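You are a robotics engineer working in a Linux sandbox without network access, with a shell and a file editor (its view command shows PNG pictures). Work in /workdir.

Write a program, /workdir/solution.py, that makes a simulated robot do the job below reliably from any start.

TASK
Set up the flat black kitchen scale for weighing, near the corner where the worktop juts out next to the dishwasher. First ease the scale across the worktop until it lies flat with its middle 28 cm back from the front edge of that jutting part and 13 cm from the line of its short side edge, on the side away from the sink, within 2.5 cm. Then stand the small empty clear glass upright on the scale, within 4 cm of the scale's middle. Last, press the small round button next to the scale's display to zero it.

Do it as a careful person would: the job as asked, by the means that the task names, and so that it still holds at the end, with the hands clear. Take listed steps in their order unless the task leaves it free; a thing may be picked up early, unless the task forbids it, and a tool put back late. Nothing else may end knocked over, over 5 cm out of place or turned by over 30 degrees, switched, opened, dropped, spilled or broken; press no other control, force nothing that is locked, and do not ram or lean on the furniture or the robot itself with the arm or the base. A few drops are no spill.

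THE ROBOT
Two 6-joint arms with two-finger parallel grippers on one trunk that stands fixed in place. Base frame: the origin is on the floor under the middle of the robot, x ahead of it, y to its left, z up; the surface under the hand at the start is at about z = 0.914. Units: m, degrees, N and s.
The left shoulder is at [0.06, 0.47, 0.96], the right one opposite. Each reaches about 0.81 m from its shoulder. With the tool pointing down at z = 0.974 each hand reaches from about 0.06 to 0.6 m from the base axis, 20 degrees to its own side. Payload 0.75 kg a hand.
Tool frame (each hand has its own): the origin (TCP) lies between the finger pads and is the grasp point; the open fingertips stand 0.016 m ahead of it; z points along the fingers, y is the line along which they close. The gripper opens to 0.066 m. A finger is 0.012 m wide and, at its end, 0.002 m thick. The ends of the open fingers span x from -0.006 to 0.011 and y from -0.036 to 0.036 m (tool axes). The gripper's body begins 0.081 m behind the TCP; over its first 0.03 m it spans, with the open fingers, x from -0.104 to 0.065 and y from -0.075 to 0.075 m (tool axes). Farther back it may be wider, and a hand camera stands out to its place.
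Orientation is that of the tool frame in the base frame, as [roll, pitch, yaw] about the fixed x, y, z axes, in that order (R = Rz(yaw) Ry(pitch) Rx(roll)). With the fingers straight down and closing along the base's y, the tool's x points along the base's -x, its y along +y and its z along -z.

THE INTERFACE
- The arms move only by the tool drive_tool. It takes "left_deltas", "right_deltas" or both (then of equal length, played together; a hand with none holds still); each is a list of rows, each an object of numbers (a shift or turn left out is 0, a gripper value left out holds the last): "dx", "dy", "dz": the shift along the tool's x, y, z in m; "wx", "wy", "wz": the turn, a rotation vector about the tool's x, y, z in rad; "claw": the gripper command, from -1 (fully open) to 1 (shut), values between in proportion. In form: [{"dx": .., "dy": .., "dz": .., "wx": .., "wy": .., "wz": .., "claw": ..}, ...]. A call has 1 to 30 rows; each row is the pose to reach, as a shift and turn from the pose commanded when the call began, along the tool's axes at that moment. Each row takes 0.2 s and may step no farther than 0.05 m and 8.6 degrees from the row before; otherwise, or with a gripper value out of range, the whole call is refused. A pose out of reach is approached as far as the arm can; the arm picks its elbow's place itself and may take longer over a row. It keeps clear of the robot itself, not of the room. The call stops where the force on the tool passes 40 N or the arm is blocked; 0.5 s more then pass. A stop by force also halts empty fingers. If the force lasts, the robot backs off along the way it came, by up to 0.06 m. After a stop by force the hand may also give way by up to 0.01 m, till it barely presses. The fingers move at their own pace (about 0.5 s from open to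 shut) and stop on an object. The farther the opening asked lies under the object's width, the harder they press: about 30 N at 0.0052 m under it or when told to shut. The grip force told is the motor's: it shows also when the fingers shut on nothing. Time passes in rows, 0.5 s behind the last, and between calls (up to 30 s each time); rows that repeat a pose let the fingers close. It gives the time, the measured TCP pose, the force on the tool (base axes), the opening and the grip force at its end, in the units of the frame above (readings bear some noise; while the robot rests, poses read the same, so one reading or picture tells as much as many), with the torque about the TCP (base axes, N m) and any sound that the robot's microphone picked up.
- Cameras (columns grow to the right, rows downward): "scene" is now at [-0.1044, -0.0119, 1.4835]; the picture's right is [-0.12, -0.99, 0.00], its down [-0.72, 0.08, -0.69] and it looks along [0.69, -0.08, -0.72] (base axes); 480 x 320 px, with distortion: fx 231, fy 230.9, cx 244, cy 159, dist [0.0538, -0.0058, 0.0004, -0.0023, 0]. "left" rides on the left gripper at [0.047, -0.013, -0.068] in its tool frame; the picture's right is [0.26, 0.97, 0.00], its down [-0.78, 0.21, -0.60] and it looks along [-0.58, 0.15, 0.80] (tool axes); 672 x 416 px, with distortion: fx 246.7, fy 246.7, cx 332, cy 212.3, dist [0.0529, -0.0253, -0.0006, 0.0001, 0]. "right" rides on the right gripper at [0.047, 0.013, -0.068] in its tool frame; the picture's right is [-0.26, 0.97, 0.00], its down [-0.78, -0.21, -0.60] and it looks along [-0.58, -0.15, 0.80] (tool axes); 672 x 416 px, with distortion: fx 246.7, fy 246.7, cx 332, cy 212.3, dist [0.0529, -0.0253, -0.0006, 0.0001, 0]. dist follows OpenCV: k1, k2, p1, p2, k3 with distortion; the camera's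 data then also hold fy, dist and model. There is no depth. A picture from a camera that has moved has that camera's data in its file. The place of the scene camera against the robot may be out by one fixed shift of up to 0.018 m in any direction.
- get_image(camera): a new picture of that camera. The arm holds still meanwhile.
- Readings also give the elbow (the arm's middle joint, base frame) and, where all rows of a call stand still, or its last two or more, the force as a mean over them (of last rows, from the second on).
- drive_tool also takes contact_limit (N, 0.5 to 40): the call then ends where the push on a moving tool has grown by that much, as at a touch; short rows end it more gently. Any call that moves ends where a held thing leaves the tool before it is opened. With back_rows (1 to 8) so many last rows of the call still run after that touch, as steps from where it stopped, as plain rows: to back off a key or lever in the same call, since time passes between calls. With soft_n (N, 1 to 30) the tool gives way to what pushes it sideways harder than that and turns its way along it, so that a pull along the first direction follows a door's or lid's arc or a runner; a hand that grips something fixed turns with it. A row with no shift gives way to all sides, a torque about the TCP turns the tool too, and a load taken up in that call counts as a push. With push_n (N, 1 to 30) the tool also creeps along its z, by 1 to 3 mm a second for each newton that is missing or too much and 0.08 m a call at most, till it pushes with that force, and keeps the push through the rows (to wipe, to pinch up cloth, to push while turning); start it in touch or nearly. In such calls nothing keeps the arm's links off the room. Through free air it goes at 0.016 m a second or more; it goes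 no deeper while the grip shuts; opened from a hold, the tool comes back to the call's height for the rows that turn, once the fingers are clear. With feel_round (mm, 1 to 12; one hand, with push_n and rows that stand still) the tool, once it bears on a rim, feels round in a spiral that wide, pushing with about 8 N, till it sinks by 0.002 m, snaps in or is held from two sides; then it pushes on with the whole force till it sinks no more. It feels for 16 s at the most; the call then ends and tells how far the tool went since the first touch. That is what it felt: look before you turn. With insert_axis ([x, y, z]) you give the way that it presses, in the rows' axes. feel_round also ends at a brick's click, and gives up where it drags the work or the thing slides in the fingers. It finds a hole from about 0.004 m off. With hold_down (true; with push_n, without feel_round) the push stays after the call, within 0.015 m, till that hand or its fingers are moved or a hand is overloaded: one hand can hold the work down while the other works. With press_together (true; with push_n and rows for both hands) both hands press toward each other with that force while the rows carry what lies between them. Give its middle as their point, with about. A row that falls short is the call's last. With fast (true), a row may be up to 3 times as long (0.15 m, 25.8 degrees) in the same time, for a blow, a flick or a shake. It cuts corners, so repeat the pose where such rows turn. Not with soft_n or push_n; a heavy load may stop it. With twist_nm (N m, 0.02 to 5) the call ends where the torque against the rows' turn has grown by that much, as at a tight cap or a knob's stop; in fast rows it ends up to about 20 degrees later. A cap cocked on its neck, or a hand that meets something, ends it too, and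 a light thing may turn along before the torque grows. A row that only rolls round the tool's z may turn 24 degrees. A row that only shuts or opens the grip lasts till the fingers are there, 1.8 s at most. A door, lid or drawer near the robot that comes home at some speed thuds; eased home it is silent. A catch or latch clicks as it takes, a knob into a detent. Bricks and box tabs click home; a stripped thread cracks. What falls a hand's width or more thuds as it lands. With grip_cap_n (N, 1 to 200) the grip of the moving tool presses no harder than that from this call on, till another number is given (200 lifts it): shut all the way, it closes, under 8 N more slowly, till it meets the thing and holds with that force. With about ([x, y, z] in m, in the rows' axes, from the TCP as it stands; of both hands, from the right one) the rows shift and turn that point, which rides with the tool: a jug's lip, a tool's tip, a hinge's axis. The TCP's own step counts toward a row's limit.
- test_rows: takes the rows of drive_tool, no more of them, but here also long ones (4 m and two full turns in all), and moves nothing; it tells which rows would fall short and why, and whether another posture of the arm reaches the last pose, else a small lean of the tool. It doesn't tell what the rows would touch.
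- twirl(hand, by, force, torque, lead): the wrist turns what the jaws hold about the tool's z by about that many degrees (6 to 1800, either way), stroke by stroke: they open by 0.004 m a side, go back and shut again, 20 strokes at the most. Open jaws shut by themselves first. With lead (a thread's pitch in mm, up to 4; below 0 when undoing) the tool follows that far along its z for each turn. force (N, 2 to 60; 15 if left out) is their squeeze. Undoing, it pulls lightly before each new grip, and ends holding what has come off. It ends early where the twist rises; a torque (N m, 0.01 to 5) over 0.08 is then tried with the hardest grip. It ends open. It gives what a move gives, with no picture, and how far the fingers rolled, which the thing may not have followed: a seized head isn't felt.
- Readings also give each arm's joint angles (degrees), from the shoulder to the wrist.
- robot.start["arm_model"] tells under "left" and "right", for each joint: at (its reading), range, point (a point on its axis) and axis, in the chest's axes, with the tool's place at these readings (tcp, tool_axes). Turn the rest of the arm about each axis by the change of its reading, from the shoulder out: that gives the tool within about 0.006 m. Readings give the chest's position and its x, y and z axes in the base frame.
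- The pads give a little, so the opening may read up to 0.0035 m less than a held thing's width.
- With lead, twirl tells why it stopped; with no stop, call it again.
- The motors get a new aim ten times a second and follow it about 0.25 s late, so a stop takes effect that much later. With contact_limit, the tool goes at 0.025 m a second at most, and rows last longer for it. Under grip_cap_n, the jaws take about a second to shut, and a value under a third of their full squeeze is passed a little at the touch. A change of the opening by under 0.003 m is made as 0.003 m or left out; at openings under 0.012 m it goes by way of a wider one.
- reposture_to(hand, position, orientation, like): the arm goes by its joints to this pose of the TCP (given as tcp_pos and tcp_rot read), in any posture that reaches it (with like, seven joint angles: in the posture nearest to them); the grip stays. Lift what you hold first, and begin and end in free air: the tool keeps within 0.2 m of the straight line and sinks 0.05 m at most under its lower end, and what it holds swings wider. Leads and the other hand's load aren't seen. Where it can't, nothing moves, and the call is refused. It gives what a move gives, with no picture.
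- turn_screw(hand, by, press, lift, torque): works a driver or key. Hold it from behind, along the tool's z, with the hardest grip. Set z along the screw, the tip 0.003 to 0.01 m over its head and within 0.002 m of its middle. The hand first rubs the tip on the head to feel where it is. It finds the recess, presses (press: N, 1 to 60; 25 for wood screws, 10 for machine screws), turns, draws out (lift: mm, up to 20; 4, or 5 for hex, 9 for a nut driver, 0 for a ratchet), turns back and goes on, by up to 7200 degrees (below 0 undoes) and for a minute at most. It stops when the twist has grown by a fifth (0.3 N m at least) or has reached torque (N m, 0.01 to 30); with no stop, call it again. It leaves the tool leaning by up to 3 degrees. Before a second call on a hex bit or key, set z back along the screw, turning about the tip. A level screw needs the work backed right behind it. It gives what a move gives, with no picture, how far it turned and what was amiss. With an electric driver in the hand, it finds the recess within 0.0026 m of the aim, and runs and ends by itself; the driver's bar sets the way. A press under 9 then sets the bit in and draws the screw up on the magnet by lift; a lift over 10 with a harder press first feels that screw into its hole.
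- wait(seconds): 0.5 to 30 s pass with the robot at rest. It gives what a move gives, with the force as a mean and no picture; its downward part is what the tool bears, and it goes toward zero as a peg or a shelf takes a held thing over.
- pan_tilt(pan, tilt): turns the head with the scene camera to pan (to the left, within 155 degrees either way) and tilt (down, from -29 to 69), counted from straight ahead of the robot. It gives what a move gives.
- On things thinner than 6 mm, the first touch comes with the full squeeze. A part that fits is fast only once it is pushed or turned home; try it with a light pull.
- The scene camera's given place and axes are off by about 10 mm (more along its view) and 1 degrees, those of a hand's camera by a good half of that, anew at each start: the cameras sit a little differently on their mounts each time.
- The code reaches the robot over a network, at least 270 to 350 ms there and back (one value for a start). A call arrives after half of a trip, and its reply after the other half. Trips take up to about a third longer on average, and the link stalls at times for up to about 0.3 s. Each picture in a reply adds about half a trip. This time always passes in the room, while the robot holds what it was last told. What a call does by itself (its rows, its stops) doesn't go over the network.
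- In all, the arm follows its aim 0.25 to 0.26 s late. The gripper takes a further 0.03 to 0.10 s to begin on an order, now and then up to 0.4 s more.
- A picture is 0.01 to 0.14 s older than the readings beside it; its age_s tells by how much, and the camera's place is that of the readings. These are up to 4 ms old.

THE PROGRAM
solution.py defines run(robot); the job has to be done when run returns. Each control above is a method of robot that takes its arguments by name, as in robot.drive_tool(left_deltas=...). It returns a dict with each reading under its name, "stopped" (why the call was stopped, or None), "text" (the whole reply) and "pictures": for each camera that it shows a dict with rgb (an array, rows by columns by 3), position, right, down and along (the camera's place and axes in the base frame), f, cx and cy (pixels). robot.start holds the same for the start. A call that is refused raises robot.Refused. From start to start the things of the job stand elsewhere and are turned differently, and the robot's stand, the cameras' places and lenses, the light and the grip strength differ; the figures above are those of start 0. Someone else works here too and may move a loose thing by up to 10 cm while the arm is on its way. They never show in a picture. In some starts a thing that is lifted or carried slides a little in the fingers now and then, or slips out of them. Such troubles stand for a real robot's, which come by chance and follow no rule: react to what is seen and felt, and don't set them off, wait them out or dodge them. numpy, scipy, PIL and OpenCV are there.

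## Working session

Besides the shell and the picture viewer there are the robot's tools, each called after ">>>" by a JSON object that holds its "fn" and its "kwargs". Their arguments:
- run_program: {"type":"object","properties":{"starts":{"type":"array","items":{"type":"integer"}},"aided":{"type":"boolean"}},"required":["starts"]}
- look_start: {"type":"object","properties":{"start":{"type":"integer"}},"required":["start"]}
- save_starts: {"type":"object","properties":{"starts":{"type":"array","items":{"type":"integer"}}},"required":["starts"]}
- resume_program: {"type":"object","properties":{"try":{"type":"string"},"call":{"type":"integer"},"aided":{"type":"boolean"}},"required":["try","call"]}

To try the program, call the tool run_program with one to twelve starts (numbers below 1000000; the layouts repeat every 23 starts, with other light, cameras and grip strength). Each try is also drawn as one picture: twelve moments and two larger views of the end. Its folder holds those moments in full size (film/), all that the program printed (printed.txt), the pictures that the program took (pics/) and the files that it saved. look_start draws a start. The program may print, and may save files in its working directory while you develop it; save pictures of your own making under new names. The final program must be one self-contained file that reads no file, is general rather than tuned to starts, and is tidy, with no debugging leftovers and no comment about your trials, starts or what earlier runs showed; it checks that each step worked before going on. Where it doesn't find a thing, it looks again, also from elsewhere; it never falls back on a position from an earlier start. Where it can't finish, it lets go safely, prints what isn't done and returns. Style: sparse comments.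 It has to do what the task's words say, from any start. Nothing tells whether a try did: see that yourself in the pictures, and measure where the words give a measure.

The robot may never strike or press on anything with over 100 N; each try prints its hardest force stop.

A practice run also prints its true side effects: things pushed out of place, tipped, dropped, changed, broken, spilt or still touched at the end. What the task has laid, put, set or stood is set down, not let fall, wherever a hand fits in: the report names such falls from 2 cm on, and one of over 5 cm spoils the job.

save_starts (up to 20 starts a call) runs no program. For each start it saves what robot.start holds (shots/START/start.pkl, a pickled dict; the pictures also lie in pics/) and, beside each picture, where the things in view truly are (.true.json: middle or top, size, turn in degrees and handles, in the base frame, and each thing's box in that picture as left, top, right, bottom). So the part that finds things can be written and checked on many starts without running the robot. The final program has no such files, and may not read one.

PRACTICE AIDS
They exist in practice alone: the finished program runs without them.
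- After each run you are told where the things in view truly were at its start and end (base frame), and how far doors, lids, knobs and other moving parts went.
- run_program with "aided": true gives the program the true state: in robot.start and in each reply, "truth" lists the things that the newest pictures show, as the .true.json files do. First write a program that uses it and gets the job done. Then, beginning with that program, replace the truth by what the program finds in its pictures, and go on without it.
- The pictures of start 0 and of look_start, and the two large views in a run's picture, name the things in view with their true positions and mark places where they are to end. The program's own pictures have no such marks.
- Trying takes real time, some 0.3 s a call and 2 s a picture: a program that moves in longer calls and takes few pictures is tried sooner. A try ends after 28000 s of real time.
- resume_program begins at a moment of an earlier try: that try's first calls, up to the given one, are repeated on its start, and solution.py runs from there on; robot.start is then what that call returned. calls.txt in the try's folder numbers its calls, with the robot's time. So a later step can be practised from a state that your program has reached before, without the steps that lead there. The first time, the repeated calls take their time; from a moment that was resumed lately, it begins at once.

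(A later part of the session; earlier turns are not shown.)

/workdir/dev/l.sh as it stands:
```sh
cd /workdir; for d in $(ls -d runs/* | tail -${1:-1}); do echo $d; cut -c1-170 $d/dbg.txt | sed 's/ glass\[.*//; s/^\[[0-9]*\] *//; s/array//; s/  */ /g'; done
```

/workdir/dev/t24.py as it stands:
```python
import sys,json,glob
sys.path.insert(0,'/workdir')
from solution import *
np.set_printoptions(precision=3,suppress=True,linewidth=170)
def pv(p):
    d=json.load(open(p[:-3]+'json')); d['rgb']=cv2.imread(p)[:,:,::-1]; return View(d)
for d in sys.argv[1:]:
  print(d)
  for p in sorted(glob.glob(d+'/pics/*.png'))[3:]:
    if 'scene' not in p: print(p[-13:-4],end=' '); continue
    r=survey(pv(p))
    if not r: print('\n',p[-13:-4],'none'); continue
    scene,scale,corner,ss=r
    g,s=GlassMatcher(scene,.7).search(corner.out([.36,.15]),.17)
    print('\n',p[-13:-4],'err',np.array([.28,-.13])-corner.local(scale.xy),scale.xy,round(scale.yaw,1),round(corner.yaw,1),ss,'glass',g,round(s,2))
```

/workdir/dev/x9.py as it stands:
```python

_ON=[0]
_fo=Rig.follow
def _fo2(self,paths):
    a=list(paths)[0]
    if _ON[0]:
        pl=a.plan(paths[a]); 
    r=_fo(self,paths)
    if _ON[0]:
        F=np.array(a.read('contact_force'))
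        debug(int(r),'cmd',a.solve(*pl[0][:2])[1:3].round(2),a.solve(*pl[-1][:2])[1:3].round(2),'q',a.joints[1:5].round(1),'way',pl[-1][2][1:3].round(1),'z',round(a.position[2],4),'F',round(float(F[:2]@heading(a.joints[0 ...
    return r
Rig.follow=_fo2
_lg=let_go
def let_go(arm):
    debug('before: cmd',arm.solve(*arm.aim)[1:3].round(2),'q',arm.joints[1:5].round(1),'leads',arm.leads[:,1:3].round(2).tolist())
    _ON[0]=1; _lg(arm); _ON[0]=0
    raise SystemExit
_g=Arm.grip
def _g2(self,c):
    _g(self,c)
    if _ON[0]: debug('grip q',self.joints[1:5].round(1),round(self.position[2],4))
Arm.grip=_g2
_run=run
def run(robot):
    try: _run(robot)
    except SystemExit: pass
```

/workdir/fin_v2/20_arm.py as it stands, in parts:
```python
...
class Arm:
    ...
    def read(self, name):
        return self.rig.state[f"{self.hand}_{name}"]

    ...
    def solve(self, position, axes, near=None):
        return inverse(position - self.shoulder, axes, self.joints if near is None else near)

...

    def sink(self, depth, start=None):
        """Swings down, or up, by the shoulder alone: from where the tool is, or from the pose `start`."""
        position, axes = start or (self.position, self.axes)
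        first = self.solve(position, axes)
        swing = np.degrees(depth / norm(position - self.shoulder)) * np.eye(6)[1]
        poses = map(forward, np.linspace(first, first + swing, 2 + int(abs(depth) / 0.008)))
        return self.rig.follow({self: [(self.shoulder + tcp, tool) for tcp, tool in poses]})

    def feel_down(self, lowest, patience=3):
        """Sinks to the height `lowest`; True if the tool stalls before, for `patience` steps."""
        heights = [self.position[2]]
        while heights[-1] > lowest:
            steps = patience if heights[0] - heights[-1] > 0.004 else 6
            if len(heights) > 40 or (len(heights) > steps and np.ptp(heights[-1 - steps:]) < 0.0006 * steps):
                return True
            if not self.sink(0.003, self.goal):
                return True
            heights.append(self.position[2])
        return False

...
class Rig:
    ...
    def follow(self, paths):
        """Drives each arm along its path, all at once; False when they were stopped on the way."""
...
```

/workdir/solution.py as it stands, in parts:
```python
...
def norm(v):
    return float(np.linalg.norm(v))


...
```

```bash
cd /workdir && cp final_v2.py solution.py && python3 dev/t24.py runs/062_start320 runs/062_start327 runs/062_start325 runs/062_start317 runs/058_start304 runs/058_start305 runs/058_start310 | grep "err\|runs" | cut -c1-80
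```

```text
runs/062_start320
 006_scene err [ 0.128 -0.006] [ 0.37  -0.177] -0.2 0.1 True glass [0.488 0.162 
 019_scene err [ 0.046 -0.054] [ 0.452 -0.127] 0.0 -0.1 True glass [0.494 0.169 
 098_scene err [ 0.03  -0.005] [ 0.464 -0.179] 0.9 0.1 True glass [0.475 0.161 0
 135_scene err [-0.    -0.003] [ 0.496 -0.183] 0.4 0.2 True glass [0.503 0.165 0
 173_scene err [ 0.    -0.002] [ 0.492 -0.186] 0.3 0.3 True glass [0.734 0.26  0
 194_scene err [-0.    -0.002] [ 0.497 -0.185] 0.3 0.3 True glass [0.742 0.263 0
 220_scene err [-0.001 -0.003] [ 0.498 -0.182] 0.3 0.1 True glass [0.708 0.125 0
222_right runs/062_start327
 006_scene err [ 0.143 -0.035] [ 0.433 -0.089] -0.2 -0.5 False glass [0.614 0.19
 048_scene err [ 0.051 -0.038] [ 0.525 -0.089] 1.8 -0.9 True glass [0.603 0.199 
 122_scene err [ 0.033 -0.006] [ 0.544 -0.124] 1.3 -0.6 True glass [0.624 0.202 
 160_scene err [ 0.002 -0.005] [ 0.573 -0.125] -0.0 -0.6 True glass [0.63  0.204
 200_scene err [ 0.003 -0.003] [ 0.566 -0.133] -0.2 0.1 True glass [0.825 0.306 
 219_scene err [ 0.002 -0.005] [ 0.572 -0.128] -0.0 -0.4 True glass [0.821 0.307
 245_scene err [ 0.002 -0.005] [ 0.572 -0.128] -0.1 -0.3 True glass [0.822 0.293
247_right runs/062_start325
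 006_scene err [ 0.144 -0.016] [ 0.351 -0.147] 0.1 -0.1 True glass [0.52  0.144 
 052_scene err [0.055 0.   ] [ 0.439 -0.167] 0.7 -0.2 True glass [0.498 0.138 0.
 094_scene err [-0.     0.001] [ 0.495 -0.165] 0.9 -0.4 True glass [0.508 0.143 
 135_scene err [-0.     0.001] [ 0.495 -0.166] 1.0 -0.4 True glass [0.498 0.14  
 177_scene err [0.001 0.001] [ 0.485 -0.169] 1.2 -0.1 True glass [0.663 0.139 0.
 200_scene err [0.    0.001] [ 0.493 -0.165] 1.2 -0.4 True glass [0.707 0.148 0.
 229_scene err [-0.     0.001] [ 0.494 -0.164] 1.0 -0.5 True glass [0.708 0.153 
231_right runs/062_start317
 006_scene err [ 0.179 -0.038] [ 0.336 -0.057] -0.4 -0.6 False glass [0.514 0.15
 046_scene err [ 0.065 -0.046] [ 0.449 -0.063] 0.1 -0.9 True glass [0.526 0.166 
 129_scene err [0.046 0.   ] [ 0.464 -0.111] 0.8 -0.8 True glass [0.519 0.165 0.
 170_scene err [0.    0.007] [ 0.516 -0.118] -1.2 -0.9 True glass [0.51  0.161 0
 195_scene err [0.001 0.007] [ 0.516 -0.118] -1.3 -0.9 True glass [0.49  0.106 0
 231_scene err [0.002 0.009] [ 0.511 -0.123] -2.0 -0.6 True glass [0.717 0.197 0
 250_scene err [0.003 0.008] [ 0.51  -0.121] -1.5 -0.7 True glass [0.688 0.193 0
 271_scene err [0.001 0.007] [ 0.514 -0.118] -1.1 -0.9 True glass [0.729 0.205 0
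273_right runs/058_start304
 006_scene err [ 0.143 -0.038] [ 0.459 -0.083] 0.9 1.5 False glass [0.642 0.208 
 046_scene err [0.141 0.004] [ 0.464 -0.114] -0.7 0.8 True glass [0.685 0.232 0.
 093_scene err [0.057 0.004] [ 0.542 -0.12 ] -0.4 0.9 True glass [0.649 0.218 0.
 107_scene err [0.057 0.004] [ 0.542 -0.12 ] -0.4 0.9 True glass [0.649 0.218 0.
 140_scene err [0.001 0.005] [ 0.599 -0.12 ] -0.6 0.8 True glass [0.658 0.221 0.
 183_scene err [-0.     0.006] [ 0.599 -0.123] -0.8 1.1 True glass [0.734 0.242 
 202_scene err [-0.002  0.005] [ 0.601 -0.117] -0.3 0.6 True glass [0.742 0.256 
 229_scene err [-0.002  0.005] [ 0.601 -0.117] -0.4 0.6 True glass [0.723 0.243 
231_right runs/058_start305
 006_scene err [ 0.158 -0.004] [ 0.357 -0.116] 0.2 0.1 True glass [0.543 0.179 0
 046_scene err [ 0.06 -0.  ] [ 0.452 -0.118] 0.4 0.2 True glass [0.548 0.183 0.9
 085_scene err [0.005 0.003] [ 0.507 -0.127] -1.2 0.6 True glass [0.548 0.177 0.
 129_scene err [0.006 0.002] [ 0.497 -0.127] -0.6 0.7 True glass [0.746 0.318 0.
 148_scene err [0.005 0.003] [ 0.504 -0.127] -1.1 0.7 True glass [0.746 0.316 0.
 173_scene err [0.005 0.003] [ 0.504 -0.127] -1.2 0.6 True glass [0.742 0.314 0.
 220_scene err [0.005 0.003] [ 0.503 -0.126] -1.1 0.6 True glass [0.754 0.32  0.
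 246_scene err [0.005 0.004] [ 0.505 -0.128] -1.2 0.7 True glass [0.755 0.319 0.
248_right runs/058_start310
 006_scene err [ 0.114 -0.035] [ 0.443 -0.042] 0.4 1.0 True glass [0.583 0.229 0
 054_scene err [ 0.109 -0.007] [ 0.447 -0.07 ] 1.8 1.1 True glass [0.593 0.232 0
 096_scene err [0.045 0.001] [ 0.511 -0.074] -1.4 0.8 True glass [0.59  0.234 0.
 136_scene err [ 0.001 -0.003] [ 0.553 -0.065] -0.8 0.5 True glass [0.569 0.233 
 170_scene err [ 0.001 -0.003] [ 0.553 -0.065] -0.7 0.6 True glass [0.67  0.208 
 207_scene err [ 0.002 -0.002] [ 0.546 -0.07 ] -1.2 0.9 True glass [0.781 0.37  
 226_scene err [ 0.002 -0.003] [ 0.551 -0.066] -0.5 0.6 True glass [0.799 0.374 
 252_scene err [ 0.001 -0.003] [ 0.553 -0.067] -0.7 0.7 True glass [0.79  0.37  
```

```bash
cd /workdir && cat > dev/probe.py <<'E'
def run(robot):
    s = robot.start
    print(s.get("stopped"))
    print("\n".join(l for l in s["text"].split("\n") if l.startswith(("left_tcp_pos", "left_contact", "left_joint", "right_tcp_pos", "right_contact", "right_joint", "stops")))[:1200])
E
cp dev/probe.py solution.py; sed -n 62,70p runs/062_start320/calls.txt | tr '\n' ';'; echo; sed -n 82,92p runs/062_start327/calls.txt | tr '\n' ';'
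```

```text
62 94.4 s drive_tool;63 95.5 s drive_tool;64 96.6 s drive_tool;65 98.1 s drive_tool;66 99.4 s drive_tool;67 100.5 s drive_tool;68 102.0 s drive_tool;69 104.1 s drive_tool;70 105.2 s drive_tool;
82 124.7 s drive_tool;83 125.8 s drive_tool;84 126.8 s drive_tool;85 128.4 s drive_tool;86 129.4 s drive_tool;87 130.5 s drive_tool;88 132.6 s drive_tool;89 134.6 s drive_tool;90 135.7 s drive_tool;91 137.1 s drive_tool;92 139.2 s drive_tool;
```

>>> {"fn": "resume_program", "kwargs": {"try": "062_start320", "call": 65}}

```text
start 320: the program ran to its end; ended at 98 s after 0 calls; force stops 1, the hardest at 40 N; side effects: scale is still touched; picture: runs/064_start320/film.png
truly, at the start (base frame, m): kitchen scale middle [0.372, -0.164, 0.923], turned -90.0 degrees; near end of the bench top [0.655, -0.095, 0.914], turned -90.0 degrees; juice glass middle [0.507, 0.18, 0.952], turned 173.0 degrees; kitchen scale tare button middle [0.286, -0.219, 0.933], slid to -0.0 (shut 0.0, open 0.002); dishwasher start button middle [0.377, 0.132, 0.808], slid to -0.0 (shut 0.0, open 0.003); dishwasher quick button middle [0.377, 0.19, 0.808], slid to -0.0 (shut 0.0, open 0.003); dishwasher power button middle [0.377, 0.248, 0.808], slid to -0.0 (shut 0.0, open 0.003); used dinner plate middle [0.615, -0.41, 0.926], turned -90.0 degrees; cutlery drawer middle [0.526, -0.34, 0.751], slid to 0.0 (shut 0.0, open 0.59); spray trigger middle [0.715, 0.115, 1.144], turned to -0.0 degrees (shut 0.0, open 22.0)
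truly, at the end (base frame, m): kitchen scale middle [0.473, -0.166, 0.923], turned -89.0 degrees; near end of the bench top [0.655, -0.095, 0.914], turned -90.0 degrees; juice glass middle [0.507, 0.18, 0.952], turned 173.0 degrees; kitchen scale tare button middle [0.388, -0.222, 0.933], slid to -0.0 (shut 0.0, open 0.002); cutlery drawer middle [0.526, -0.34, 0.751], slid to 0.0 (shut 0.0, open 0.59); used dinner plate middle [0.615, -0.41, 0.926], turned -90.0 degrees; dishwasher start button middle [0.377, 0.132, 0.808], slid to -0.0 (shut 0.0, open 0.003); dishwasher quick button middle [0.377, 0.19, 0.808], slid to -0.0 (shut 0.0, open 0.003); spray bottle middle [0.728, 0.143, 1.053], turned -115.0 degrees; dishwasher power button middle [0.377, 0.248, 0.808], slid to -0.0 (shut 0.0, open 0.003); spray trigger middle [0.715, 0.115, 1.144], turned to -0.0 degrees (shut 0.0, open 22.0); dish brush middle [0.8, -0.415, 0.934], turned -88.0 degrees; utensil drawer middle [0.522, -0.34, 0.564], slid to 0.0 (shut 0.0, open 0.59); used cereal bowl middle [0.56, -0.65, 0.948], turned -90.0 degrees; tumbler middle [0.71, -0.61, 0.96], turned -90.0 degrees; kitchen roll middle [0.9, -0.28, 1.029], turned -90.0 degrees
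truly, parts that move: kitchen scale tare button slides from 0 (shut) to 2 (open) mm: -0 at the start, -0 to -0 on the way, -0 at the end; dishwasher start button slides from 0 (shut) to 3 (open) mm: -0 at the start, -0 to -0 on the way, -0 at the end; dishwasher quick button slides from 0 (shut) to 3 (open) mm: -0 at the start, -0 to -0 on the way, -0 at the end; dishwasher power button slides from 0 (shut) to 3 (open) mm: -0 at the start, -0 to -0 on the way, -0 at the end; cutlery drawer slides from 0 (shut) to 590 (open) mm: 0 at the start, 0 to 0 on the way, 0 at the end; spray trigger turns from 0 (shut) to 22 (open) degrees: -0 at the start, -0 to -0 on the way, -0 at the end; utensil drawer slides from 0 (shut) to 590 (open) mm: 0 at the start, 0 to 0 on the way, 0 at the end
stopped in row 1 (left hand): the force on the tool passed its limit at 40 N (the readings are from after the stop); the commanded pose is now the measured one
left_tcp_pos: [0.4639, -0.0758, 0.9344]
left_contact_force: [-0.9, 1.8, -0.2]
left_joint angles: [55.7, 43.5, 0.0, 57.2, -12.7, 37.4, 17.0]
right_tcp_pos: [0.4718, -0.2604, 0.9337]
right_contact_force: [-2.3, -2.3, -1.7]
right_joint angles: [24.7, 18.4, 0.0, 90.1, 5.9, 64.1, -28.3]
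stops so far: 1, the hardest at 40 N
```

```bash
cd /workdir && python3 - <<'E'
p='fin/20_arm.py'
s=open(p).read()
old=s[s.index("    def sink(self"):s.index("    def feel_down")]
new='''    def sink(self, depth, start=None):
        """Swings down by the shoulder alone, or up with the elbow going along: from here, or from the pose `start`."""
        position, axes = start or (self.position, self.axes)
        first = self.solve(position, axes)
        swing = np.degrees(depth / norm(position - self.shoulder)) * np.array([0, 1, 0.2 * (depth < 0), 0, 0, 0])
        poses = map(forward, np.linspace(first, first + swing, 2 + int(abs(depth) / 0.008)))
        return self.rig.follow({self: [(self.shoulder + tcp, tool) for tcp, tool in poses]})

'''
s=s.replace(old,new)
open(p,'w').write(s)
E
awk 'length>120{print FILENAME": "FNR}' fin/*.py; cat fin/*.py dev/hooks.py dev/x9.py > solution.py
```

```text
(no output)
```

>>> {"fn": "resume_program", "kwargs": {"try": "058_start315", "call": 77}}

```text
start 315: the program ran to its end; ended at 208 s after 42 calls; force stops 0; side effects: none; picture: runs/065_start315/film.png
truly, at the start (base frame, m): kitchen scale middle [0.38, -0.073, 0.923], turned -90.0 degrees; near end of the bench top [0.705, -0.045, 0.914], turned -90.0 degrees; juice glass middle [0.626, 0.155, 0.952], turned -81.0 degrees; kitchen scale tare button middle [0.294, -0.128, 0.933], slid to -0.0 (shut 0.0, open 0.002); dishwasher start button middle [0.427, 0.182, 0.808], slid to -0.0 (shut 0.0, open 0.003); dishwasher quick button middle [0.427, 0.24, 0.808], slid to -0.0 (shut 0.0, open 0.003); dishwasher power button middle [0.427, 0.298, 0.808], slid to -0.0 (shut 0.0, open 0.003)
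truly, at the end (base frame, m): kitchen scale middle [0.553, -0.12, 0.923], turned -90.0 degrees; near end of the bench top [0.705, -0.045, 0.914], turned -90.0 degrees; juice glass middle [0.557, -0.119, 0.97], turned -118.0 degrees; used dinner plate middle [0.665, -0.36, 0.926], turned -90.0 degrees; spray trigger middle [0.765, 0.165, 1.144], turned to -0.0 degrees (shut 0.0, open 22.0); cutlery drawer middle [0.576, -0.29, 0.751], slid to 0.0 (shut 0.0, open 0.59); spray bottle middle [0.778, 0.193, 1.053], turned -115.0 degrees; kitchen roll middle [0.95, -0.23, 1.029], turned -90.0 degrees; used cereal bowl middle [0.61, -0.6, 0.948], turned -90.0 degrees; dishwasher start button middle [0.427, 0.182, 0.808], slid to -0.0 (shut 0.0, open 0.003); dish brush middle [0.85, -0.365, 0.934], turned -88.0 degrees
truly, parts that move: kitchen scale tare button slides from 0 (shut) to 2 (open) mm: -0 at the start, -0 to -0 on the way, -0 at the end; dishwasher start button slides from 0 (shut) to 3 (open) mm: -0 at the start, -0 to -0 on the way, -0 at the end; dishwasher quick button slides from 0 (shut) to 3 (open) mm: -0 at the start, -0 to -0 on the way, -0 at the end; dishwasher power button slides from 0 (shut) to 3 (open) mm: -0 at the start, -0 to -0 on the way, -0 at the end; spray trigger turns from 0 (shut) to 22 (open) degrees: -0 at the start, -0 to -0 on the way, -0 at the end; cutlery drawer slides from 0 (shut) to 590 (open) mm: 0 at the start, 0 to 0 on the way, 0 at the end
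```

```bash
cd /workdir && sh dev/l.sh
```

```text
runs/065_start315
before: cmd [56.9 32.49] q [60.1 29.5 9.8 22.4] leads [[-2.95, -1.8], [-1.65, 1.35]]
1 cmd [55.56 34.89] [55.56 34.89] q [59.3 32.9 11.1 19.3] way [1. 1.] z 0.979 F 37 2
1 cmd [55.78 34.89] [55.78 34.89] q [59.1 33.3 12.2 19. ] way [1. 1.] z 0.979 F 36 2
1 cmd [56. 34.89] [56. 34.89] q [59.1 33.4 12.3 18.9] way [1. 1.] z 0.979 F 36 1
1 cmd [56.23 34.89] [56.23 34.89] q [58.6 34.3 12. 18.3] way [1. 1.] z 0.979 F 7 0
1 cmd [56.45 34.89] [56.45 34.89] q [58.5 34.5 11.4 18.3] way [1. 1.] z 0.979 F 32 4
1 cmd [57.15 35.83] [57.15 35.83] q [58.4 35.2 13.5 16.8] way [1. 1.] z 0.979 F 25 6
grip q [58.5 35.2 14.4 16.7] 0.979
1 cmd [56.03 35.02] [50.3 32.41] q [53.7 33. 15.8 15.1] way [-1. -1.] z 1.068 F -3 -8
```

```bash
cd /workdir && python3 - <<'E'
p='fin/20_arm.py'
s=open(p).read()
s=s.replace("""            if not self.sink(0.003, self.goal):
                return True
            heights""","""            self.sink(0.003, self.goal)
            heights""")
open(p,'w').write(s)
E
cat fin/*.py > solution.py; cp solution.py final_v3.py; diff final_v2.py solution.py; python3 -c "import solution"
```

```text
219c219
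<         """Swings down, or up, by the shoulder alone: from where the tool is, or from the pose `start`."""
---
>         """Swings down by the shoulder alone, or up with the elbow going along: from here, or from the pose `start`."""
222c222
<         swing = np.degrees(depth / norm(position - self.shoulder)) * np.eye(6)[1]
---
>         swing = np.degrees(depth / norm(position - self.shoulder)) * np.array([0, 1, 0.2 * (depth < 0), 0, 0, 0])
233,234c233
<             if not self.sink(0.003, self.goal):
<                 return True
---
>             self.sink(0.003, self.goal)
```

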